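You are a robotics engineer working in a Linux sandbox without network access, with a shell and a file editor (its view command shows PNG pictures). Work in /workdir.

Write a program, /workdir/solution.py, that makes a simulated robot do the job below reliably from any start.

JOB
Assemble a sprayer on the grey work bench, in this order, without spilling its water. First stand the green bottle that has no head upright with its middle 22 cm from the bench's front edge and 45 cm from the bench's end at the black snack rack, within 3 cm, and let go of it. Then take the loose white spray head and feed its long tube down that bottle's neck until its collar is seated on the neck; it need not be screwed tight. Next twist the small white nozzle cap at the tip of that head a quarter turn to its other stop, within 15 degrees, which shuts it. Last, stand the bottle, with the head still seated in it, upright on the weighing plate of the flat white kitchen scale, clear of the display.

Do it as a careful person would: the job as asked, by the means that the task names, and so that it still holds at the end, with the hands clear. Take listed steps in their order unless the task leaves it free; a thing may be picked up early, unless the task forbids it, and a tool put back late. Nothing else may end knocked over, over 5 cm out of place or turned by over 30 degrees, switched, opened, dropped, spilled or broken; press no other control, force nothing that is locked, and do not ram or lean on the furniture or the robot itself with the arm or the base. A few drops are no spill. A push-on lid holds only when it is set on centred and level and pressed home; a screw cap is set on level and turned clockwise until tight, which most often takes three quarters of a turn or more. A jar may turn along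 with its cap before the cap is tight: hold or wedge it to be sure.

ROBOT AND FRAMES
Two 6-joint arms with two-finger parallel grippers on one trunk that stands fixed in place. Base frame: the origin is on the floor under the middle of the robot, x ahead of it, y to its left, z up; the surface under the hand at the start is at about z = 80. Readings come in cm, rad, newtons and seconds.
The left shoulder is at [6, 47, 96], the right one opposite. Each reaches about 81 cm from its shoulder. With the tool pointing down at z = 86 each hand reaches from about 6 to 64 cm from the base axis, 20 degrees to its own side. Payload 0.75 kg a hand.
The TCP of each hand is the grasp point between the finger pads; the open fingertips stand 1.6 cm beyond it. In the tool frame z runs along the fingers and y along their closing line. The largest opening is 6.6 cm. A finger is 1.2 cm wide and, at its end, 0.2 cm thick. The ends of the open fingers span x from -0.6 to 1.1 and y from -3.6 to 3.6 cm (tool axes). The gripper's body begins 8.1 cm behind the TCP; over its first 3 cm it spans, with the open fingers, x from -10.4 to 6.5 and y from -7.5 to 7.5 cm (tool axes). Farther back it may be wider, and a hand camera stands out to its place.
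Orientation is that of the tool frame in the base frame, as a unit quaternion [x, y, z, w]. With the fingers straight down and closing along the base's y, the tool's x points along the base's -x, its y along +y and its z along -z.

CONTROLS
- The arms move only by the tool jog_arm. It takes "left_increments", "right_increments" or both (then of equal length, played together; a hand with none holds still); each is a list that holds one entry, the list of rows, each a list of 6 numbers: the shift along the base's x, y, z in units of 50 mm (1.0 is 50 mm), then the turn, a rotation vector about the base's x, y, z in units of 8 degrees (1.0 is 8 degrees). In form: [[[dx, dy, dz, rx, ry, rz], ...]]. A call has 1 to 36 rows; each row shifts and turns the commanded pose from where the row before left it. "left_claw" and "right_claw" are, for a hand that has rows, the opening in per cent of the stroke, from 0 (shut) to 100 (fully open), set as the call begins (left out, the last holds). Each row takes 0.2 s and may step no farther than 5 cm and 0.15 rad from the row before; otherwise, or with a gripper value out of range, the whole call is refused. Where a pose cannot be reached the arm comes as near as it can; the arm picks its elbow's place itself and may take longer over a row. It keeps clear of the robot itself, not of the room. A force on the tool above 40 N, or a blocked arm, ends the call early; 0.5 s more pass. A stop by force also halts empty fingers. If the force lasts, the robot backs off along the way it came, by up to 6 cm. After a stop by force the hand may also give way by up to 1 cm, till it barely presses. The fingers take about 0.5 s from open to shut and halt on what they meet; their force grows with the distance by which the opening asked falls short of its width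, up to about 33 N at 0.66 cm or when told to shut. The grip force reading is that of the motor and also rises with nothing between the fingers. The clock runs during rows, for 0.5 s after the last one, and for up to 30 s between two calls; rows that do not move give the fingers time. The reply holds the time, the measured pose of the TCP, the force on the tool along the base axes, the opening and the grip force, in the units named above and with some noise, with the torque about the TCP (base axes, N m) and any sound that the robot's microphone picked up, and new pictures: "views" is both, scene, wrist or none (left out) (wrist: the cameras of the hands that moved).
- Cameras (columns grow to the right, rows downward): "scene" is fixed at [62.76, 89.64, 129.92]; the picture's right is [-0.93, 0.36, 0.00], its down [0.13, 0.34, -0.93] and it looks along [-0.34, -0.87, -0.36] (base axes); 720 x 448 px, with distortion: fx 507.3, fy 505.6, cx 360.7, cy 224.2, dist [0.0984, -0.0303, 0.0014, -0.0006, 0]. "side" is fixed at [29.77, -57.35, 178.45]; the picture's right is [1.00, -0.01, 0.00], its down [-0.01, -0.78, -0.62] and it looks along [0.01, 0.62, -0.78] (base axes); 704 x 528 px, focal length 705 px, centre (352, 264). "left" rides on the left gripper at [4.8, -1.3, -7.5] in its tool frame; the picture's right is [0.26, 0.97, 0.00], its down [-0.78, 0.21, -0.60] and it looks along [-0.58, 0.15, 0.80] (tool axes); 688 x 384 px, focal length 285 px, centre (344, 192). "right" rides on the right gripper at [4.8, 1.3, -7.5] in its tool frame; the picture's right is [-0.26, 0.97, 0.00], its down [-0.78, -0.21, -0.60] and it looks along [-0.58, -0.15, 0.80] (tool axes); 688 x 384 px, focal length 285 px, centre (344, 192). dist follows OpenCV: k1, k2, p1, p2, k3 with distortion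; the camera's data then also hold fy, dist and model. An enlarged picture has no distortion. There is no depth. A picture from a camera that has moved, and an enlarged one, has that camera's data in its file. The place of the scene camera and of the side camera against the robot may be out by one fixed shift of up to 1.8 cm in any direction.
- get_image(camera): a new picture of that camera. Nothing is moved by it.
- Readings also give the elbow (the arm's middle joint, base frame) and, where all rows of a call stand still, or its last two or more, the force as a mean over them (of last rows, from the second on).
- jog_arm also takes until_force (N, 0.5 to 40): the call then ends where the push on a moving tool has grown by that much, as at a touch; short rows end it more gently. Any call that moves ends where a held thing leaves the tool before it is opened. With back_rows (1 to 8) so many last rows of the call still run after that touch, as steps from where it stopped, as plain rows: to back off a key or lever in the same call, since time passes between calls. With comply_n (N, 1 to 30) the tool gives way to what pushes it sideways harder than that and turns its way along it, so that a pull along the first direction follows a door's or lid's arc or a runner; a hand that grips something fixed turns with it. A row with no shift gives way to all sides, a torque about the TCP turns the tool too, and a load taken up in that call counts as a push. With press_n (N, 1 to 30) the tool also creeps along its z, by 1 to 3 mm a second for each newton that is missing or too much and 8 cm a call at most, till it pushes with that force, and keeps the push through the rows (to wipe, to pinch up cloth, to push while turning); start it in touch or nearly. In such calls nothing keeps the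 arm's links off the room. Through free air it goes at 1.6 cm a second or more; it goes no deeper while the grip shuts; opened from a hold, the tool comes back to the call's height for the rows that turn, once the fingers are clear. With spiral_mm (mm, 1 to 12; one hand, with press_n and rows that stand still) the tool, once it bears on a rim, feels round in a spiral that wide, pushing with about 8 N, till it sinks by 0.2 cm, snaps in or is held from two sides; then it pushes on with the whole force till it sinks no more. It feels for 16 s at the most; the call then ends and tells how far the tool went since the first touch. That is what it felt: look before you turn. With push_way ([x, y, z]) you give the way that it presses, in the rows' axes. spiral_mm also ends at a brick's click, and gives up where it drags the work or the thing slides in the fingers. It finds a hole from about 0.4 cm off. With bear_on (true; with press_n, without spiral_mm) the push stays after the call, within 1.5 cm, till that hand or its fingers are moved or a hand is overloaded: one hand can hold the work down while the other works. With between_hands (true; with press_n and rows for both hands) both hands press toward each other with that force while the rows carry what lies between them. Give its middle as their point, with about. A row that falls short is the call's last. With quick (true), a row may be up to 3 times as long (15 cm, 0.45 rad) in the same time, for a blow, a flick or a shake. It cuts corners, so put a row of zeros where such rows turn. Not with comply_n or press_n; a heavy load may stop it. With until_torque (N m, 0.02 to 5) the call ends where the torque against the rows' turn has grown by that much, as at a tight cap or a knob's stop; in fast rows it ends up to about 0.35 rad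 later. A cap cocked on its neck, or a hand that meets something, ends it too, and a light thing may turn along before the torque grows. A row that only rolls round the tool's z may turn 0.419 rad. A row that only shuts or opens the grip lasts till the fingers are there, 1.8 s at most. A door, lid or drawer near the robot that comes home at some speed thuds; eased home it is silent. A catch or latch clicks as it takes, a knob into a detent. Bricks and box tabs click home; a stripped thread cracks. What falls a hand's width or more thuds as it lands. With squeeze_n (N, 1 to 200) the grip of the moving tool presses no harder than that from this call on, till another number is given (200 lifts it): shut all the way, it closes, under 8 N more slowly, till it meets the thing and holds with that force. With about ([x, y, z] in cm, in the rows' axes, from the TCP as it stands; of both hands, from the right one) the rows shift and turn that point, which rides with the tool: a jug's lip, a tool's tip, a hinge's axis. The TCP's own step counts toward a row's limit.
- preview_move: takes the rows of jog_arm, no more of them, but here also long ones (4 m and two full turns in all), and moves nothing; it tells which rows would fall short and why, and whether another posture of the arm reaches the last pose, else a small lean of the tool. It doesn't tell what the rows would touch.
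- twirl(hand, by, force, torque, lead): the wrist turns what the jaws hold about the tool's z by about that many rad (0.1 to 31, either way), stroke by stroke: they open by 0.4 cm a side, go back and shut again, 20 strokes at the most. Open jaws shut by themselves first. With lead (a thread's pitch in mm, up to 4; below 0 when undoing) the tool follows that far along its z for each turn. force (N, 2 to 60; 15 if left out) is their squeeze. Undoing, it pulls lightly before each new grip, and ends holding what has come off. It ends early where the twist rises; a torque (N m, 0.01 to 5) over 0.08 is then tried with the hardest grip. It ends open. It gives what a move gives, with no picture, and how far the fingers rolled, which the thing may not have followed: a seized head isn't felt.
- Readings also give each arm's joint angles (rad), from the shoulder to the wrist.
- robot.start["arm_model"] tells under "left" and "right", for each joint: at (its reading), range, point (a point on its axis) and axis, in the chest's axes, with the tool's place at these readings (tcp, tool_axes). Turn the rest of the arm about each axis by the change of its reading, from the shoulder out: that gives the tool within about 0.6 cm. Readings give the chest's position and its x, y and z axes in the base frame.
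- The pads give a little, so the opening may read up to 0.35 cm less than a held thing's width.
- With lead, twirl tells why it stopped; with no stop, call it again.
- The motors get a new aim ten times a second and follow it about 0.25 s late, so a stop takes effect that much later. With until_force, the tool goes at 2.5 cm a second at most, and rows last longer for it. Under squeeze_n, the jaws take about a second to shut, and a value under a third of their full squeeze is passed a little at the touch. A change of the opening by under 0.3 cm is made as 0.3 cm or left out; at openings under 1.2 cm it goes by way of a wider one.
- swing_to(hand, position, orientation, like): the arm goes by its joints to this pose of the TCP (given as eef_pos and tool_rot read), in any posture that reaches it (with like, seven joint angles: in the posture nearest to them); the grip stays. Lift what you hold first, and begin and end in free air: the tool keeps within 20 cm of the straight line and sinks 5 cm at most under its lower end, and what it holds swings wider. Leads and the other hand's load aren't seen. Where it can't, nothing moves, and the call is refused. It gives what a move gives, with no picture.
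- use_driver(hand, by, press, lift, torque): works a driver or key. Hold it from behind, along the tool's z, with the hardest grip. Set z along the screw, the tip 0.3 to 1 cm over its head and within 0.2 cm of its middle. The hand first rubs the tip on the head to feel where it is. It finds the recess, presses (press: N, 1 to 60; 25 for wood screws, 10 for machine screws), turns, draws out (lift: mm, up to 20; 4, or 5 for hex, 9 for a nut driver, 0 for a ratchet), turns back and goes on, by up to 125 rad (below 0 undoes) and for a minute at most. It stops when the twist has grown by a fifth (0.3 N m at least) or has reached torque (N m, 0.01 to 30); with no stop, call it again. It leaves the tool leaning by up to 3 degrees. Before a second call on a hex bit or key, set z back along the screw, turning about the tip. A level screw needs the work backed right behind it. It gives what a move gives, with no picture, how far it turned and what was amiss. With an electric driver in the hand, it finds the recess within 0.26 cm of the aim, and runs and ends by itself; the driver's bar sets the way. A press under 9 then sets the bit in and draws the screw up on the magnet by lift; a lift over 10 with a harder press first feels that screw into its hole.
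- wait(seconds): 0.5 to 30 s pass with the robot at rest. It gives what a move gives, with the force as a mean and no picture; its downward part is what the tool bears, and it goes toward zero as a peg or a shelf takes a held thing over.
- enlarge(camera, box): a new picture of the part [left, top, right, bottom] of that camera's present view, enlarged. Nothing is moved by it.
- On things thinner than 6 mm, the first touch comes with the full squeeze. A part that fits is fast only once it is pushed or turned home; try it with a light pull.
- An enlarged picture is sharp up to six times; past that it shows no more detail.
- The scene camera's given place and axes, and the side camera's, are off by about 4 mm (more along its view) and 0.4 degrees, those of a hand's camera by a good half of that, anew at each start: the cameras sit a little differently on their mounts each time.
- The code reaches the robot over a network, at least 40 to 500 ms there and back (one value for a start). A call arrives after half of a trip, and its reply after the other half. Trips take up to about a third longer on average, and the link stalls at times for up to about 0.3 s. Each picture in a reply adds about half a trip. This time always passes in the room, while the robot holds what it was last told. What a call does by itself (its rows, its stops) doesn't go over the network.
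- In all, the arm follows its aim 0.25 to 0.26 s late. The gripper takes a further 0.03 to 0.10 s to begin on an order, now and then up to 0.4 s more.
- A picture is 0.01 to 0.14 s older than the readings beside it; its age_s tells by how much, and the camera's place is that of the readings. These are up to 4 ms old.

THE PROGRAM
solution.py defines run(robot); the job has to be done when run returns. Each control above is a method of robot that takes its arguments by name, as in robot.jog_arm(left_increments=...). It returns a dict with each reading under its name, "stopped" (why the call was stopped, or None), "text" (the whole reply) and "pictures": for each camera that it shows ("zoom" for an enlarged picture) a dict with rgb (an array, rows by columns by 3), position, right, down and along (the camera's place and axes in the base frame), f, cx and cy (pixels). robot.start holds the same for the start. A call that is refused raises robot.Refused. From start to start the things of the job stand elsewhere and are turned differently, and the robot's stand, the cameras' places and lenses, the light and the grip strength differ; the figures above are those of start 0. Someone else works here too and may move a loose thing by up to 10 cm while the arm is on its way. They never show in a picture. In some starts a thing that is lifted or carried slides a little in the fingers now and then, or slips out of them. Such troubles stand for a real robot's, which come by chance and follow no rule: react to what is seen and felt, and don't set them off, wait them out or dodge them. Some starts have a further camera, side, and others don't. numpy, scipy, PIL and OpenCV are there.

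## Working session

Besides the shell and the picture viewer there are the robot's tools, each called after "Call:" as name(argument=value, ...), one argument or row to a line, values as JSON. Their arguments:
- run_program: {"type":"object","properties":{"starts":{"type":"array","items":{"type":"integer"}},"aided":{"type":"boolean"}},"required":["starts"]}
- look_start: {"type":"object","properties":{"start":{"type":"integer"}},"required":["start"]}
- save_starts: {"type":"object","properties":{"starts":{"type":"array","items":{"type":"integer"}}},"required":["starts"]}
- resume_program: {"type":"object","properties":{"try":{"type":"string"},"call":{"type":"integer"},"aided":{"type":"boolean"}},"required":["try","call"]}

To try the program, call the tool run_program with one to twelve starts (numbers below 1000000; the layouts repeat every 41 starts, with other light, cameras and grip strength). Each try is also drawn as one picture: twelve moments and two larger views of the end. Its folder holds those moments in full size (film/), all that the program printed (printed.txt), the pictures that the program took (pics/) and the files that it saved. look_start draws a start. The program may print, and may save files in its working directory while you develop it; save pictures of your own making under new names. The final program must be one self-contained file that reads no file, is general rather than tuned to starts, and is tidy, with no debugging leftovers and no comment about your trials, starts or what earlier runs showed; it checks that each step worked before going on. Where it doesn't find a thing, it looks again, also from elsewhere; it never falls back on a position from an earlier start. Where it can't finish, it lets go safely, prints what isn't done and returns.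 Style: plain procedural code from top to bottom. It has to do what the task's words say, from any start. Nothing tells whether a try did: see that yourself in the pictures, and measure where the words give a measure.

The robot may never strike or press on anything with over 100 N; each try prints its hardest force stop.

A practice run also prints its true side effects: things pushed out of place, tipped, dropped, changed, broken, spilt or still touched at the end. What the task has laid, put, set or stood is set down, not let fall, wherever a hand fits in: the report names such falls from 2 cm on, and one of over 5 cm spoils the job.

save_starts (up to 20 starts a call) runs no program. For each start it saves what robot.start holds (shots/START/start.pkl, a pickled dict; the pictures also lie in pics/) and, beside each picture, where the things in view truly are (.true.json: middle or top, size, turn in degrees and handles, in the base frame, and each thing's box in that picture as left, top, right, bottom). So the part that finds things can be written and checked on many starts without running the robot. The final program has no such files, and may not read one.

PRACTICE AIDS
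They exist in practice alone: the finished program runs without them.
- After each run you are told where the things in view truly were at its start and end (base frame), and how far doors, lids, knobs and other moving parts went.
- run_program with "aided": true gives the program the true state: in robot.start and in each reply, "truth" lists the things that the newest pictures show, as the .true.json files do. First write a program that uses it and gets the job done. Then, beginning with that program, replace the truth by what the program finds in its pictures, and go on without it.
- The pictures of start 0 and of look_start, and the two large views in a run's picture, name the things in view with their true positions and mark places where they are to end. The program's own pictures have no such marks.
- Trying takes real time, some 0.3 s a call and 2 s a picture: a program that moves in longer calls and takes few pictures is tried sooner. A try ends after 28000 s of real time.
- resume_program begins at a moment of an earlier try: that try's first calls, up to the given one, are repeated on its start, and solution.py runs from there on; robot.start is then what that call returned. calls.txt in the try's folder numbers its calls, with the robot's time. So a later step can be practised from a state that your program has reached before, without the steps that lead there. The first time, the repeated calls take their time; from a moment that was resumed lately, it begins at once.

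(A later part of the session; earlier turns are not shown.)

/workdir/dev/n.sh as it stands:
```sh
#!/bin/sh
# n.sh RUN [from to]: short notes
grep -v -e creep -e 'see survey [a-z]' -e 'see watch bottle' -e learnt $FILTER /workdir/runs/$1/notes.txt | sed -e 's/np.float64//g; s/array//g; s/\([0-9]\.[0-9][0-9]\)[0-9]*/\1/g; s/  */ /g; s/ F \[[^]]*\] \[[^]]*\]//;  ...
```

Call:
run_program(
  starts=[0,4,8,37,2,22],
  aided=true,
)

```text
start 0: the program ran to its end; ended at 395 s after 179 calls; force stops 0; side effects: none; picture: runs/017_start0/film.png
truly, at the start (base frame, cm): green spray bottle middle [54.6, 16.8, 87.1], turned 36.0 degrees; strip for the arms' bases top [40.0, -19.0, 80.0], turned -90.0 degrees; hooded spray head middle [30.2, 41.7, 82.5], turned -94.0 degrees; green bottle's nozzle middle [29.7, 35.4, 89.6], turned to 90.0 degrees (shut 0.0, open 90.0); kitchen scale pan top [41.3, -12.0, 81.8], turned -90.0 degrees; trigger middle [29.9, 38.5, 87.8], turned to -0.0 degrees (shut 0.0, open 20.0); kitchen scale tare button middle [30.9, -17.5, 81.9], slid to -0.0 (shut 0.0, open 0.2)
truly, at the end (base frame, cm): green spray bottle middle [41.4, -12.9, 88.9], turned 30.0 degrees; strip for the arms' bases top [40.0, -19.0, 80.0], turned -90.0 degrees; hooded spray head middle [41.2, -12.2, 92.5], turned -75.0 degrees; green bottle's nozzle middle [39.9, -7.1, 100.5], turned to 0.0 degrees (shut 0.0, open 90.0); kitchen scale pan top [41.3, -12.0, 81.8], turned -90.0 degrees; trigger middle [40.1, -8.1, 97.0], turned to -0.0 degrees (shut 0.0, open 20.0); kitchen scale tare button middle [30.9, -17.5, 81.9], slid to -0.0 (shut 0.0, open 0.2); kitchen scale middle [39.5, -12.0, 80.9], turned -90.0 degrees
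truly, parts that move: green bottle's nozzle turns from 0 (shut) to 90 (open) degrees: 90 at the start, -0 to 90 on the way, 0 at the end; trigger turns from 0 (shut) to 20 (open) degrees: -0 at the start, -0 to -0 on the way, -0 at the end; kitchen scale tare button slides from 0 (shut) to 2 (open) mm: -0 at the start, -0 to -0 on the way, -0 at the end

start 4: the program ran to its end; ended at 397 s after 175 calls; force stops 0; side effects: none; picture: runs/017_start4/film.png
truly, at the start (base frame, cm): green spray bottle middle [58.1, 11.1, 87.1], turned -116.0 degrees; strip for the arms' bases top [35.0, -24.0, 80.0], turned -90.0 degrees; hooded spray head middle [28.0, 35.4, 82.5], turned -90.0 degrees; green bottle's nozzle middle [28.0, 29.1, 89.6], turned to 90.0 degrees (shut 0.0, open 90.0); kitchen scale pan top [39.3, -17.0, 81.8], turned -90.0 degrees; trigger middle [28.0, 32.2, 87.8], turned to -0.0 degrees (shut 0.0, open 20.0); kitchen scale tare button middle [28.9, -22.5, 81.9], slid to -0.0 (shut 0.0, open 0.2); kitchen scale middle [37.5, -17.0, 80.9], turned -90.0 degrees
truly, at the end (base frame, cm): green spray bottle middle [40.6, -17.2, 88.9], turned -137.0 degrees; strip for the arms' bases top [35.0, -24.0, 80.0], turned -90.0 degrees; hooded spray head middle [40.6, -16.5, 92.5], turned -88.0 degrees; green bottle's nozzle middle [40.4, -11.2, 100.5], turned to 0.0 degrees (shut 0.0, open 90.0); kitchen scale pan top [39.3, -17.0, 81.8], turned -90.0 degrees; trigger middle [40.4, -12.2, 97.0], turned to -0.0 degrees (shut 0.0, open 20.0); kitchen scale tare button middle [28.9, -22.5, 81.9], slid to -0.0 (shut 0.0, open 0.2); kitchen scale middle [37.5, -17.0, 80.9], turned -90.0 degrees; cleaning cloth middle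 [59.3, -44.3, 80.3], its own corners [[53.6, -35.8, 80.4], [51.6, -50.4, 80.4], [64.7, -52.6, 80.3], [66.6, -37.9, 80.5]], 100% lying open
truly, parts that move: green bottle's nozzle turns from 0 (shut) to 90 (open) degrees: 90 at the start, -0 to 90 on the way, 0 at the end; trigger turns from 0 (shut) to 20 (open) degrees: -0 at the start, -0 to -0 on the way, -0 at the end; kitchen scale tare button slides from 0 (shut) to 2 (open) mm: -0 at the start, -0 to -0 on the way, -0 at the end; trigger turns from 0 (shut) to 20 (open) degrees: -0 at the start, -0 to -0 on the way, -0 at the end; pink bottle's nozzle turns from 0 (shut) to 90 (open) degrees: 90 at the start, 90 to 90 on the way, 90 at the end; trigger turns from 0 (shut) to 20 (open) degrees: -0 at the start, -0 to -0 on the way, -0 at the end; clear bottle's nozzle turns from 0 (shut) to 90 (open) degrees: 90 at the start, 90 to 90 on the way, 90 at the end; trigger turns from 0 (shut) to 20 (open) degrees: -0 at the start, -0 to -0 on the way, -0 at the end

start 8: the program ran to its end; ended at 297 s after 143 calls; force stops 0; side effects: none; picture: runs/017_start8/film.png
truly, at the start (base frame, cm): green spray bottle middle [66.1, 9.8, 87.1], turned 135.0 degrees; strip for the arms' bases top [40.0, -24.0, 80.0], turned -90.0 degrees; hooded spray head middle [56.3, 34.4, 82.7], turned -97.0 degrees; green bottle's nozzle middle [55.4, 27.9, 89.7], turned to 90.0 degrees (shut 0.0, open 90.0); kitchen scale pan top [67.4, -17.0, 81.8], turned -90.0 degrees; trigger middle [55.8, 31.0, 87.9], turned to -0.0 degrees (shut 0.0, open 20.0); kitchen scale tare button middle [57.0, -22.5, 81.9], slid to -0.0 (shut 0.0, open 0.2)
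truly, at the end (base frame, cm): green spray bottle middle [68.5, -17.1, 88.9], turned 97.0 degrees; strip for the arms' bases top [40.0, -24.0, 80.0], turned -90.0 degrees; hooded spray head middle [68.1, -16.6, 92.5], turned -50.0 degrees; green bottle's nozzle middle [64.7, -12.6, 100.5], turned to 0.0 degrees (shut 0.0, open 90.0); kitchen scale pan top [67.4, -17.2, 81.8], turned -89.0 degrees; trigger middle [65.3, -13.3, 97.0], turned to -0.0 degrees (shut 0.0, open 20.0); kitchen scale tare button middle [57.1, -22.9, 81.9], slid to -0.0 (shut 0.0, open 0.2); kitchen scale middle [65.6, -17.2, 80.9], turned -89.0 degrees; pink-collared spray head middle [95.0, -18.2, 97.3], turned -90.0 degrees; pink bottle's nozzle middle [95.0, -13.5, 105.2], turned to 0.0 degrees (shut 0.0, open 90.0); trigger middle [95.0, -14.4, 102.0], turned to -0.0 degrees (shut 0.0, open 20.0); cleaning cloth middle [64.3, -44.3, 80.3], its own corners [[58.6, -35.8, 80.4], [56.6, -50.4, 80.4], [69.7, -52.6, 80.3], [71.6, -37.9, 80.5]], 100% lying open; pink spray bottle middle [95.0, -19.0, 94.4], turned -90.0 degrees; red-collared spray head middle [95.0, -4.2, 97.3], turned -90.0 degrees; clear bottle's nozzle middle [95.0, 0.5, 105.2], turned to 90.0 degrees (shut 0.0, open 90.0); trigger middle [95.0, -0.4, 102.0], turned to -0.0 degrees (shut 0.0, open 20.0)
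truly, parts that move: green bottle's nozzle turns from 0 (shut) to 90 (open) degrees: 90 at the start, -0 to 90 on the way, 0 at the end; trigger turns from 0 (shut) to 20 (open) degrees: -0 at the start, -0 to -0 on the way, -0 at the end; kitchen scale tare button slides from 0 (shut) to 2 (open) mm: -0 at the start, -0 to -0 on the way, -0 at the end; trigger turns from 0 (shut) to 20 (open) degrees: -0 at the start, -0 to -0 on the way, -0 at the end; pink bottle's nozzle turns from 0 (shut) to 90 (open) degrees: 90 at the start, 90 to 90 on the way, 90 at the end; trigger turns from 0 (shut) to 20 (open) degrees: -0 at the start, -0 to -0 on the way, -0 at the end; clear bottle's nozzle turns from 0 (shut) to 90 (open) degrees: 90 at the start, 90 to 90 on the way, 90 at the end; trigger turns from 0 (shut) to 20 (open) degrees: -0 at the start, -0 to -0 on the way, -0 at the end

start 37: the program ran to its end; ended at 633 s after 229 calls; force stops 0; side effects: none; picture: runs/017_start37/film.png
truly, at the start (base frame, cm): green spray bottle middle [68.6, 14.8, 87.1], turned 10.0 degrees; strip for the arms' bases top [45.0, -24.0, 80.0], turned -90.0 degrees; hooded spray head middle [53.3, 36.0, 82.5], turned -85.0 degrees; green bottle's nozzle middle [53.9, 29.7, 89.6], turned to 90.0 degrees (shut 0.0, open 90.0); kitchen scale pan top [66.0, -17.0, 81.8], turned -90.0 degrees; trigger middle [53.6, 32.8, 87.8], turned to -0.0 degrees (shut 0.0, open 20.0); kitchen scale tare button middle [55.6, -22.5, 81.9], slid to -0.0 (shut 0.0, open 0.2)
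truly, at the end (base frame, cm): green spray bottle middle [66.3, -17.7, 88.9], turned -32.0 degrees; strip for the arms' bases top [45.0, -24.0, 80.0], turned -90.0 degrees; hooded spray head middle [66.3, -17.0, 92.5], turned -97.0 degrees; green bottle's nozzle middle [67.0, -11.7, 100.5], turned to 0.0 degrees (shut 0.0, open 90.0); kitchen scale pan top [66.0, -17.0, 81.8], turned -90.0 degrees; trigger middle [66.9, -12.7, 97.0], turned to -0.0 degrees (shut 0.0, open 20.0); kitchen scale tare button middle [55.6, -22.5, 81.9], slid to -0.0 (shut 0.0, open 0.2); kitchen scale middle [64.2, -17.0, 80.9], turned -90.0 degrees; pink-collared spray head middle [100.0, -18.2, 97.3], turned -90.0 degrees; pink bottle's nozzle middle [100.0, -13.5, 105.2], turned to 0.0 degrees (shut 0.0, open 90.0); cleaning cloth middle [69.3, -44.3, 80.3], its own corners [[63.6, -35.8, 80.4], [61.6, -50.4, 80.4], [74.7, -52.6, 80.3], [76.6, -38.0, 80.5]], 100% lying open; trigger middle [100.0, -14.5, 102.0], turned to -0.0 degrees (shut 0.0, open 20.0); red-collared spray head middle [100.0, -4.2, 97.3], turned -90.0 degrees; pink spray bottle middle [100.0, -19.0, 94.4], turned -90.0 degrees
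truly, parts that move: green bottle's nozzle turns from 0 (shut) to 90 (open) degrees: 90 at the start, -0 to 90 on the way, 0 at the end; trigger turns from 0 (shut) to 20 (open) degrees: -0 at the start, -0 to -0 on the way, -0 at the end; kitchen scale tare button slides from 0 (shut) to 2 (open) mm: -0 at the start, -0 to -0 on the way, -0 at the end; trigger turns from 0 (shut) to 20 (open) degrees: -0 at the start, -0 to -0 on the way, -0 at the end; pink bottle's nozzle turns from 0 (shut) to 90 (open) degrees: 90 at the start, 0 to 90 on the way, 0 at the end; trigger turns from 0 (shut) to 20 (open) degrees: -0 at the start, -0 to -0 on the way, -0 at the end; clear bottle's nozzle turns from 0 (shut) to 90 (open) degrees: 90 at the start, 90 to 90 on the way, 90 at the end; trigger turns from 0 (shut) to 20 (open) degrees: -0 at the start, -0 to -0 on the way, -0 at the end

start 2: the program ran to its end; ended at 759 s after 344 calls; force stops 0; side effects: none; picture: runs/017_start2/film.png
truly, at the start (base frame, cm): green spray bottle middle [61.6, 6.9, 87.1], turned 156.0 degrees; strip for the arms' bases top [40.0, -29.0, 80.0], turned -90.0 degrees; hooded spray head middle [29.6, 22.2, 89.6], turned 101.0 degrees; green bottle's nozzle middle [30.6, 17.3, 81.4], turned to 90.0 degrees (shut 0.0, open 90.0); kitchen scale pan top [40.1, -22.0, 81.8], turned -90.0 degrees; trigger middle [30.4, 18.2, 84.9], turned to -0.0 degrees (shut 0.0, open 20.0); kitchen scale middle [38.3, -22.0, 80.9], turned -90.0 degrees; kitchen scale tare button middle [29.7, -27.5, 81.9], slid to -0.0 (shut 0.0, open 0.2)
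truly, at the end (base frame, cm): green spray bottle middle [49.5, -0.4, 87.1], turned 146.0 degrees; strip for the arms' bases top [40.0, -29.0, 80.0], turned -90.0 degrees; hooded spray head middle [49.7, 0.3, 90.7], turned -107.0 degrees; green bottle's nozzle middle [51.3, 5.4, 98.7], turned to 0.0 degrees (shut 0.0, open 90.0); kitchen scale pan top [40.1, -22.0, 81.8], turned -90.0 degrees; trigger middle [51.0, 4.4, 95.2], turned to -0.0 degrees (shut 0.0, open 20.0); kitchen scale middle [38.3, -22.0, 80.9], turned -90.0 degrees; kitchen scale tare button middle [29.7, -27.5, 81.9], slid to -0.0 (shut 0.0, open 0.2)
truly, parts that move: green bottle's nozzle turns from 0 (shut) to 90 (open) degrees: 90 at the start, 0 to 90 on the way, 0 at the end; trigger turns from 0 (shut) to 20 (open) degrees: -0 at the start, -0 to -0 on the way, -0 at the end; kitchen scale tare button slides from 0 (shut) to 2 (open) mm: -0 at the start, -0 to -0 on the way, -0 at the end; trigger turns from 0 (shut) to 20 (open) degrees: -0 at the start, -0 to -0 on the way, -0 at the end; pink bottle's nozzle turns from 0 (shut) to 90 (open) degrees: 90 at the start, 90 to 90 on the way, 90 at the end; trigger turns from 0 (shut) to 20 (open) degrees: -0 at the start, -0 to -0 on the way, -0 at the end; top black drawer unit drawer slides from 0 (shut) to 485 (open) mm: 0 at the start, 0 to 0 on the way, 0 at the end; trigger turns from 0 (shut) to 20 (open) degrees: -0 at the start, -0 to -0 on the way, -0 at the end
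Not done: stand the sprayer on the scale

start 22: the program ran to its end; ended at 277 s after 127 calls; force stops 0; side effects: none; picture: runs/017_start22/film.png
truly, at the start (base frame, cm): green spray bottle middle [69.1, 15.3, 87.1], turned 39.0 degrees; strip for the arms' bases top [45.0, -19.0, 80.0], turned -90.0 degrees; hooded spray head middle [42.1, 41.2, 82.0], turned 160.0 degrees; green bottle's nozzle middle [44.4, 32.0, 81.3], turned to 90.0 degrees (shut 0.0, open 90.0); kitchen scale pan top [47.9, -12.0, 81.8], turned -90.0 degrees; kitchen scale tare button middle [37.5, -17.5, 81.9], slid to -0.0 (shut 0.0, open 0.2); kitchen scale middle [46.1, -12.0, 80.9], turned -90.0 degrees; trigger middle [44.6, 35.5, 81.6], turned to -0.0 degrees (shut 0.0, open 20.0)
truly, at the end (base frame, cm): green spray bottle middle [47.8, -12.2, 88.9], turned -21.0 degrees; strip for the arms' bases top [45.0, -19.0, 80.0], turned -90.0 degrees; hooded spray head middle [48.4, -11.8, 92.5], turned -148.0 degrees; green bottle's nozzle middle [52.9, -9.0, 100.5], turned to 0.0 degrees (shut 0.0, open 90.0); kitchen scale pan top [47.9, -12.0, 81.8], turned -90.0 degrees; trigger middle [52.0, -9.6, 97.0], turned to -0.0 degrees (shut 0.0, open 20.0); kitchen scale tare button middle [37.5, -17.5, 81.9], slid to -0.0 (shut 0.0, open 0.2); kitchen scale middle [46.1, -12.0, 80.9], turned -90.0 degrees
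truly, parts that move: green bottle's nozzle turns from 0 (shut) to 90 (open) degrees: 90 at the start, -0 to 90 on the way, 0 at the end; kitchen scale tare button slides from 0 (shut) to 2 (open) mm: -0 at the start, -0 to -0 on the way, -0 at the end; trigger turns from 0 (shut) to 20 (open) degrees: -0 at the start, -0 to -0 on the way, -0 at the end; pink bottle's nozzle turns from 0 (shut) to 90 (open) degrees: 90 at the start, 90 to 90 on the way, 90 at the end; trigger turns from 0 (shut) to 20 (open) degrees: -0 at the start, -0 to -0 on the way, -0 at the end; trigger turns from 0 (shut) to 20 (open) degrees: -0 at the start, -0 to -0 on the way, -0 at the end; clear bottle's nozzle turns from 0 (shut) to 90 (open) degrees: 90 at the start, 90 to 90 on the way, 90 at the end; trigger turns from 0 (shut) to 20 (open) degrees: -0 at the start, -0 to -0 on the way, -0 at the end
```

```bash
cd /workdir; for s in 0 4 8 37 2 22; do echo "== $s"; tail -1 runs/017_start$s/notes.txt | cut -c1-40; grep -e peck -e 'check watch' -e 'watch failed' -e 'check seated' -e stopped -e refused -e 'check placed' runs/017_start$s/notes.txt | sed -e 's/w [0-9.]* [0-9.]* F.*tilt/tilt/; s/ r=[0-9]*//; s/  */ /g' | grep -v 'height by' | awk '{ if ($0 ~ /check peck/) {sub(/fit-true.*/,""); print} else print}' | cut -c1-130 | head -${N:-34}; done 2>&1 | head -150
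```

```text
== 0
[179 t=395 r=1103] check final w 6.58 6.
[22 t=55] check placed tilt 0 spot err [0.64 0.69 0. ] bottle-spot [-1. -0.3 0. ]
[37 t=86] check watch tilt 0 rel [ 0.38 -0.39 14.59] fit-true [-0.05 0.08 0.14] [0.1 0.2 1.3] 
[42 t=98] check watch tilt 0 rel [ 0.37 -0.77 14.4 ] fit-true [-0.01 0.08 0.11] [0. 0.2 1.4] 
[47 t=110] check watch tilt 0 rel [ 0.3 -0.16 9.4 ] fit-true [-0.1 -0.07 0.1 ] [0.7 0.4 0.7] 
[52 t=120] check watch tilt 0 rel [-0.18 0.21 1.8 ] fit-true [0.05 0.02 0.04] [-0.2 -0.6 0.5] 
[59 t=132] check peck tilt 1 rel [ 0.07 -0.13 -0.11] 
[63 t=136] check watch tilt 1 rel [ 0.07 -0.13 -0.11] fit-true [-0.03 0.08 0.06] [-0.2 -0.9 0.8] 
[68 t=145] check seated tilt 0 rel [-0.04 -0.01 0. ] fit-true [ 0.08 -0.04 -0.05] [0.7 0. 0.8] 
== 4
[175 t=396 r=1812] check final w 6.60 6.
[22 t=59] check placed tilt 0 spot err [1.17 1.63 0. ] bottle-spot [0.5 0.3 0. ]
[38 t=92] check watch tilt 0 rel [ 0.04 -2.22 15.12] fit-true [-0.04 -0.03 0.34] [-0. 0.3 0.8] 
[43 t=104] check watch tilt 0 rel [ 0.07 -0.75 14.4 ] fit-true [ 0.03 -0.11 0.3 ] [ 0.4 -0.2 0.7] 
[48 t=117] check watch tilt 0 rel [ 0.02 -0.04 8.8 ] fit-true [-0.09 -0.06 0.22] [0.4 0.3 0.1] 
[53 t=128] check watch tilt 0 rel [0.07 0.27 1.5 ] fit-true [-0.03 -0.02 -0.02] [-0.4 -0. -0.5] 
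[56 t=134] check peck tilt 1 rel [ 0.16 -0.1 0.05] 
[60 t=139] check watch tilt 1 rel [0.16 0. 0.05] fit-true [-0.11 -0. -0.14] [-1. -0.4 -0. ] 
[65 t=148] check seated tilt 0 rel [ 0.02 -0.04 0. ] fit-true [ 0.02 0.03 -0.09] [-0.5 0.3 -0. ] 
[139 t=308] stopped right stopped in row 6 (right hand): the held thing left the tool; the commanded pose is now the measured one
== 8
[142 t=297 r=855] check final w 6.58 6.6
[22 t=59] check placed tilt 0 spot err [-0.07 0.07 0. ] bottle-spot [ 0.4 -0.8 0. ]
[38 t=90] swing refused left [0.32 0.22 1.05 0.14 1.82 1.81] [ 0.93 0.18 1.59 -1.75 0.53 -1.32] it found no way there; nothing mov
[46 t=110] check watch tilt 0 rel [ 1.1 -0.23 15.76] fit-true [-0.09 0.11 0.18] [ 0.1 -0.1 1.5] 
[51 t=123] check watch tilt 0 rel [ 0.25 -0.38 9.05] fit-true [-0.09 0.06 0.13] [-0.7 -0. 0.9] 
[56 t=134] check watch tilt 0 rel [-0.15 -0.18 1.75] fit-true [-0.02 -0.12 -0.02] [-0.5 0.3 0.6] 
[66 t=149] check peck tilt 0 rel [ 0.02 -0.07 0.09] 
[70 t=154] check watch tilt 0 rel [ 0.09 -0.04 0.14] fit-true [-0.13 0.01 -0.09] [-0.7 0.4 0.8] 
[75 t=163] check seated tilt 0 rel [-0.01 -0. 0. ] fit-true [-0.03 -0.03 0.05] [1. 1.5 0.7] 
== 37
[229 t=632 r=3298] check final w 6.60 6.
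[32 t=107] check placed tilt 0 spot err [-0.33 -0.48 0. ] bottle-spot [ 0.3 -0.7 0. ]
[48 t=147] check watch tilt 0 rel [ 0.36 -1.14 15.57] fit-true [-0.14 -0.28 0.17] [ 0.6 -0.4 0.3] 
[53 t=161] check watch tilt 0 rel [ 0.37 -0.46 14.16] fit-true [-0.16 -0.2 0.17] [ 0.8 -0. -0.3] 
[58 t=176] check watch tilt 0 rel [ 0.42 -0.04 9.25] fit-true [-0.18 -0.25 0.06] [ 1.2 -0.4 -0.1] 
[63 t=190] check watch tilt 0 rel [0.29 0.13 1.68] fit-true [ 0.06 -0.12 -0.11] [-0.4 -0.2 -0.1] 
[72 t=209] check peck tilt 1 rel [-0.01 -0.19 -0.11] 
[76 t=215] check watch tilt 1 rel [-0.01 -0.19 -0.11] fit-true [0.05 0.11 0.02] [-1. -0.7 -0.2] 
[81 t=227] check seated tilt 0 rel [0.02 0.01 0. ] fit-true [ 0.01 -0.09 -0.09] [ 0.1 -0.3 -0.2] 
[146 t=378] stopped right right hand out of reach, approached as far as the arm can
== 2
[344 t=759 r=1987] check final w 6.57 6.
[31 t=70] check placed tilt 0 spot err [0.76 0.28 0. ] bottle-spot [ 0.5 -0.7 0. ]
[38 t=83] stopped left left hand out of reach, approached as far as the arm can
[54 t=134] stopped left left hand out of reach, approached as far as the arm can
[102 t=259] check watch tilt 0 rel [ 0.25 -1.31 15.34] fit-true [-0.16 0.01 0.08] [-0. -0.4 1.2] 
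[112 t=277] check watch tilt 0 rel [-0.14 -0.8 14.61] fit-true [-0.18 -0.11 0.19] [-0.4 -0.6 1.7] 
[117 t=289] check watch tilt 0 rel [-0.01 -0.7 14. ] fit-true [-0.17 -0.1 0.21] [-0.2 -0.6 2. ] 
[124 t=303] check watch tilt 0 rel [ 0.23 -0.06 9.66] fit-true [-0.16 -0.16 0.19] [-0.4 -0.3 1.8] 
[129 t=314] check watch tilt 0 rel [0.09 0. 1.6 ] fit-true [ 0.03 0.02 -0.08] [-0.1 -0.2 1.2] 
[139 t=330] check peck tilt 0 rel [ 0.28 -0.15 0.76] 
[144 t=336] check watch tilt 0 rel [ 0.23 -0.13 0.76] fit-true [ 0. -0.02 -0.03] [ 0.4 -0.5 1. ] 
[155 t=354] check peck tilt 0 rel [ 0.16 -0.06 0.68] 
[160 t=360] check watch tilt 0 rel [0.16 0.04 0.68] fit-true [-0.01 -0.09 0.03] [0.2 0.1 0.6] 
[166 t=371] check peck tilt 0 rel [ 0.24 -0. 0.76] 
[171 t=377] check watch tilt 0 rel [0.29 0.02 0.76] fit-true [-0.06 -0.04 -0.02] [ 0.2 -0.1 0.9] 
[180 t=392] check peck tilt 0 rel [0.27 0.18 0.67] 
[185 t=398] check watch tilt 0 rel [0.35 0.23 0.73] fit-true [-0.03 0.05 -0.01] [0.1 0.3 0.7] 
[191 t=409] check peck tilt 1 rel [ 0.07 -0.1 0.05] 
[195 t=414] check watch tilt 1 rel [ 0.07 -0.1 0.05] fit-true [-0.09 -0.02 -0.08] [0. 0.1 0.6] 
[200 t=423] check seated tilt 0 rel [0.01 0.03 0. ] fit-true [-0.03 -0.15 -0.03] [0.7 0.5 0.6] 
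== 22
[126 t=277 r=1221] check final w 6.60 6.
[23 t=60] check placed tilt 0 spot err [0.66 0.02 0. ] bottle-spot [ 0.6 -0.4 0. ]
[34 t=84] swing refused left [ 0.28 -0. 1.34 -0.07 1.77 1.49] [ 0.88 0.37 1.52 -1.88 0.82 -1.13] it found no way there; nothing mo
[42 t=102] check watch tilt 0 rel [ 0.18 -0.64 16. ] fit-true [-0.03 -0.2 0.14] [-0. 0.1 1.3] 
[47 t=115] check watch tilt 0 rel [-0.03 -0.19 9.16] fit-true [-0.02 -0.03 0.11] [-0.4 -0.2 0.3] 
[52 t=124] check watch tilt 0 rel [0.03 0.05 1.7 ] fit-true [ 0. -0.02 -0.11] [-0.8 -0.5 0.3] 
[54 t=130] check peck tilt 1 rel [ 0.05 -0.14 -0.11] 
[58 t=134] check watch tilt 1 rel [ 0.05 -0.14 -0.11] fit-true [-0.04 0.07 0.03] [-0.6 -0.3 0.2] 
[63 t=144] check seated tilt 0 rel [ 0.08 -0.05 0. ] fit-true [-0.08 -0.02 -0.08] [0.7 0.1 0.2] 
```

```bash
cd /workdir && for s in 0 4; do echo "== $s"; W=190 dev/n.sh 017_start$s | awk '/check seated/{f=1} f' | sed -e 's/ rel \[.*fit-true.*//' ; done
```

```text
== 0
[68 t=145] check seated w 6.58 6.60 TRUE bottle [47.9 10.8 80. ] tilt 0
[68 t=145] plan twist 0.08 [ 0.08 -0.09 2.13 1.77 1.2 1.68] hold 1.52 [ 1.25 0.46 1.24 -1.45 0.82 -1.56] [ 0.9 0.4 -0.17] [0.16 0.07 0.98]
[72 t=152] see close in 4: sprayer 0.68/346 [ 0.2 -0.2 0. -0. -0. 0.1] eye [ 0. 0.1 0.2 0.8 0. -0.2]
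[75 t=156] see close in 0: sprayer 0.65/327 [ 0.3 -0.2 0. -0. -0. -0.7] eye [ 0. 0. 0. 0.3 0.2 -0. ]
[77 t=160] check collar w 6.58 3.23 TRUE bottle [47.9 10.7 80. ] tilt 1
[80 t=163] see close in 4: sprayer 0.54/211 [ 0.7 0.6 -0. -0.6 -0.2 0.9] eye [-0.2 -0. -0.6 0.4 1.1 -0.1]
[83 t=167] see close in 0: sprayer 0.49/124 [ 0.7 0.4 -0. -0.6 -0.2 1.2] eye [-0.1 0. -0. 0.7 0.2 -0. ]
[87 t=174] check nozzle gripped w 1.48 3.23 TRUE bottle [48. 10.7 80. ] tilt 1 nozzle 90.00
[88 t=176] check nozzle turned w 1.48 3.23 TRUE bottle [47.9 10.8 80. ] tilt 1 nozzle 60.40
[90 t=178] check nozzle turned w 1.48 3.23 TRUE bottle [47.9 10.8 80. ] tilt 1 nozzle 30.70
[92 t=179] check nozzle turned w 1.48 3.23 TRUE bottle [47.9 10.8 80. ] tilt 1 nozzle 10.80
[94 t=181] check nozzle turned w 1.48 3.23 TRUE bottle [47.9 10.8 80. ] tilt 1 nozzle -0.00
[99 t=184] check nozzle left w 2.98 3.23 TRUE bottle [47.9 10.8 80. ] tilt 1 nozzle 0.00
[110 t=201] see survey: scale 0.73/147 scale 0.74/199
[112 t=207] see survey: scale 0.76/200 bottle 0.48/36 bottle 0.56/120 bottle 0.64/131 head 0.58/180 head 0.61/152
[112 t=207] plan carry 0.27 [ 0.76 0.43 1.11 0.81 0.7 -0.93] [ 0.24 0.87 -0.42] [-0.11 -0.41 -0.91] [ 0.24 0.87 -0.42]
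[115 t=236] see close in 4: sprayer 0.66/269 [-0. 0.1 0. -0. 0. 0.9] eye [ 0. -0. -0.4 -0.3 -0. -0. ]
[118 t=239] see close in 0: sprayer 0.67/224 [ 0. 0.2 0. -0. 0. 0.4] eye [ 0. 0. -0.1 0.1 -0.2 0. ]
[120 t=243] check collar w 6.58 3.24 TRUE bottle [47.8 11.1 80. ] tilt 1
[121 t=245] check lifted w 6.58 3.24 TRUE bottle [47.5 10.8 81.2] tilt 1
[123 t=246] see lifted: bottle 0.42/100 head 0.52/128
[123 t=246] apart [-1.74 1.71 3.9 ]
[124 t=253] check down w 6.58 3.19 TRUE bottle [47.6 10.8 80. ] tilt 1
[129 t=260] see plate: sprayer 0.61/272 scale 0.72/200
[129 t=260] way [ -5.82 -22.93 -0. ]
[129 t=260] check final w 6.58 6.60 TRUE bottle [47.5 10.7 80. ] tilt 0
[132 t=268] see survey: scale 0.74/203 [ 0.1 0.8 -0. -0. -0. 1.7] eye [-0.3 0.2 0.1 0.7 0.8 0.5]
[134 t=272] see survey: scale 0.76/200 bottle 0.50/87 bottle 0.61/132 head 0.57/88 head 0.59/188
[134 t=272] plan carry 0.20 [ 0.78 0.41 1.15 0.83 0.69 -0.95] [ 0.22 0.88 -0.42] [-0.1 -0.41 -0.91] [ 0.22 0.88 -0.42]
[137 t=294] see close in 4: sprayer 0.68/268 [-0.7 0.6 0. -0. -0. 1.1] eye [-0.1 0.1 -0.2 0.4 1.1 -0.3]
[140 t=297] see close in 0: sprayer 0.68/224 [-0.7 0.7 0. -0. -0. 0.7] eye [ 0. 0. -0. 0.2 -0.1 0. ]
[142 t=301] check collar w 6.58 3.25 TRUE bottle [47.4 10.8 80.1] tilt 1
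[143 t=303] check lifted w 6.58 3.25 TRUE bottle [47.3 10.7 81.6] tilt 1
[145 t=304] see lifted: bottle 0.41/92 head 0.52/132
[145 t=304] apart [-1.22 0.89 2.15]
[146 t=311] check down w 6.58 3.19 TRUE bottle [47.5 10.6 80. ] tilt 1
[151 t=318] see plate: sprayer 0.62/254 scale 0.72/200
[151 t=318] way [ -5.74 -22.66 -0. ]
[151 t=318] check final w 6.58 6.58 TRUE bottle [47.4 10.5 80. ] tilt 0
[156 t=328] see survey: scale 0.74/93 scale 0.75/200
[158 t=334] see survey: scale 0.76/200 bottle 0.51/87 bottle 0.64/131 head 0.58/89 head 0.59/171
[158 t=334] plan carry 0.20 [ 0.78 0.39 1.17 0.84 0.68 -0.96] [ 0.22 0.88 -0.42] [-0.1 -0.41 -0.91] [ 0.22 0.88 -0.42]
[161 t=359] see close in 4: sprayer 0.67/271 [-0.8 0.6 0. -0. -0. 1.5] eye [-0. 0.1 -0.3 0.3 1.2 -0.5]
[164 t=363] see close in 0: sprayer 0.67/238 [-0.7 0.7 0. -0. -0. 1.4] eye [ 0. 0. -0.1 0.2 -0. 0. ]
[166 t=367] check collar w 6.58 3.21 TRUE bottle [47.3 10.6 80.1] tilt 1
[167 t=369] check lifted w 6.58 3.21 TRUE bottle [47.1 10.4 81.9] tilt 2
[169 t=370] see lifted: bottle 0.43/89 head 0.52/131
[169 t=370] apart [-0.7 0.66 1.1 ]
[173 t=381] see plate: sprayer 0.44/201 scale 0.67/180
[173 t=381] way [-0.05 -0.13 -0. ]
[174 t=389] check down w 6.58 3.19 TRUE bottle [ 41.5 -12.4 82. ] tilt 3
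[179 t=395] see plate: sprayer 0.55/222 scale 0.67/173
[179 t=395] way [-0.08 1. -0. ]
[179 t=395] check final w 6.58 6.58 TRUE bottle [ 41.4 -12.9 81.8] tilt 0
== 4
[65 t=148] check seated w 6.59 6.60 TRUE bottle [44.3 6.4 80. ] tilt 0
[65 t=148] plan twist 0.10 [ 0.22 -0.1 2.13 1.79 1.16 1.67] hold 1.59 [ 0.54 0.47 1.06 1.11 1.33 -1.4 ] [-0.22 0.88 -0.42] [ 0.1 -0.41 -0.91]
[69 t=154] see close in 4: sprayer 0.57/170 [-0.3 -0.8 0. -0. 0. -0.1] eye [ 0. 0. 0.2 0.2 -0.2 0. ]
[72 t=158] see close in 0: sprayer 0.60/164 [-0.3 -0.9 0. 0. 0. -0.7] eye [-0. -0. 0. -0.1 -0.1 0. ]
[74 t=162] check collar w 6.59 3.20 TRUE bottle [44.5 6.5 80. ] tilt 1
[77 t=165] see close in 4: sprayer 0.55/198 [ 0.9 1.8 0. 0.1 -0.5 1.1] eye [ 0.1 -0. 0.3 0.1 -0.5 0. ]
[80 t=170] see close in 0: sprayer 0.50/123 [ 0.9 1.9 0. 0.1 -0.5 1. ] eye [-0.1 0. 0.3 0.8 -0.1 0. ]
[83 t=176] check nozzle gripped w 1.40 3.20 TRUE bottle [44.7 6.4 80. ] tilt 1 nozzle 89.50
[84 t=177] check nozzle turned w 1.40 3.20 TRUE bottle [44.7 6.4 80. ] tilt 0 nozzle 60.00
[86 t=179] check nozzle turned w 1.40 3.20 TRUE bottle [44.7 6.5 80. ] tilt 0 nozzle 30.60
[88 t=181] check nozzle turned w 1.40 3.20 TRUE bottle [44.7 6.5 80. ] tilt 0 nozzle 10.70
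[90 t=183] check nozzle turned w 1.42 3.20 TRUE bottle [44.7 6.5 80. ] tilt 0 nozzle -0.00
[95 t=187] check nozzle left w 3.01 3.20 TRUE bottle [44.6 6.5 80. ] tilt 0 nozzle 0.00
[106 t=205] see survey: scale 0.72/197 scale 0.73/196
[108 t=212] see survey: scale 0.75/201 bottle 0.46/115 bottle 0.47/40 bottle 0.62/132 head 0.56/172 head 0.61/143
[108 t=212] plan carry 0.23 [ 0.65 0.29 1.33 1.04 0.89 -1.26] [ 0.09 0.9 -0.42] [-0.04 -0.42 -0.91] [ 0.46 0.78 -0.42]
[111 t=238] see close in 4: sprayer 0.63/202 [-0.4 -1. -0. -0. 0. 0. ] eye [0. 0.1 0.1 0.5 0. 0.1]
[114 t=242] see close in 0: sprayer 0.68/216 [-0.4 -0.9 -0. -0.1 0. -0.2] eye [ 0. 0. -0.1 0.3 -0.1 0. ]
[116 t=246] check collar w 6.60 3.22 TRUE bottle [44.6 6.5 80. ] tilt 0
[117 t=248] check lifted w 6.60 3.22 TRUE bottle [44.5 6.3 81.7] tilt 1
[119 t=250] see lifted: bottle 0.51/95 head 0.58/134
[119 t=250] apart [-0.54 1.25 1.56]
[120 t=257] check down w 6.60 3.22 TRUE bottle [44.8 6.5 80. ] tilt 1
[125 t=264] see plate: sprayer 0.70/297 scale 0.61/190
[125 t=264] way [ -5.32 -23.52 -0. ]
[125 t=264] check final w 6.60 6.60 TRUE bottle [44.7 6.4 80. ] tilt 0
[128 t=272] see survey: scale 0.73/207 [-0. 1.3 0. 0. 0. 4.1] eye [ 0.4 -0.4 -0.4 -1.6 -0.8 -0.5]
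[130 t=276] see survey: scale 0.76/201 bottle 0.45/56 bottle 0.61/134 head 0.48/44 head 0.52/154
[130 t=276] plan carry 0.22 [ 0.75 0.2 1.46 0.95 0.65 -1.1 ] [ 0.22 0.88 -0.42] [-0.1 -0.41 -0.91] [ 0.22 0.88 -0.42]
[133 t=298] see close in 4: sprayer 0.64/242 [-0.3 -1.1 -0. -0. -0. -0.5] eye [-0.5 0.4 0.9 2. 2.1 0.2]
[136 t=302] see close in 0: sprayer 0.65/250 [-0.3 -1. -0. -0.1 -0. -0.4] eye [-0. 0.1 0.1 0.6 0.4 0. ]
[138 t=306] check collar w 6.60 3.23 TRUE bottle [44.8 6.4 80. ] tilt 0
[139 t=308] stopped right stopped in row 6 (right hand): the held thing left the tool; the commanded pose is now the measured one
[139 t=308] check lifted w 6.60 0.00 TRUE bottle [45. 7.1 80.4] tilt 7
[139 t=308] check down w 6.60 0.00 TRUE bottle [45. 7.1 80.4] tilt 7
[144 t=315] see plate: sprayer 0.65/216 scale 0.61/191
[144 t=315] way [ -5.85 -20.03 -0. ]
[144 t=315] check final w 6.60 6.58 TRUE bottle [45.3 2.9 80. ] tilt 0
[149 t=325] see survey: scale 0.74/207 scale 0.75/138
[151 t=331] see survey: scale 0.75/201 bottle 0.44/77 bottle 0.58/132 head 0.55/167 head 0.58/93
[151 t=331] plan carry 0.22 [ 0.7 0.12 1.57 0.99 0.64 -1.16] [ 0.25 0.87 -0.42] [-0.12 -0.41 -0.91] [ 0.25 0.87 -0.42]
[154 t=355] see close in 4: sprayer 0.65/224 [-0.5 -1.1 -0. -0. -0. -0.1] eye [-0.4 0.3 0.6 1.8 2.2 -0.1]
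[157 t=359] see close in 0: sprayer 0.72/223 [-0.5 -0.9 -0. -0.1 -0. 0. ] eye [0. 0.2 0.1 1. 0.1 0.1]
[162 t=367] check collar w 6.60 3.22 TRUE bottle [45.4 2.9 80. ] tilt 0
[163 t=368] check lifted w 6.60 3.22 TRUE bottle [45.3 2.6 81.8] tilt 1
[165 t=370] see lifted: bottle 0.44/99 head 0.51/140
[165 t=370] apart [-0.21 0.76 0.74]
[169 t=381] see plate: sprayer 0.51/234 scale 0.55/170
[169 t=381] way [-1.01 0.09 -0. ]
[170 t=390] check down w 6.60 3.22 TRUE bottle [ 40.6 -17.2 81.8] tilt 1
[175 t=396] see plate: sprayer 0.46/228 scale 0.57/177
[175 t=396] way [-1.51 0.65 -0. ]
[175 t=396] check final w 6.60 6.60 TRUE bottle [ 40.6 -17.2 81.8] tilt 0
```

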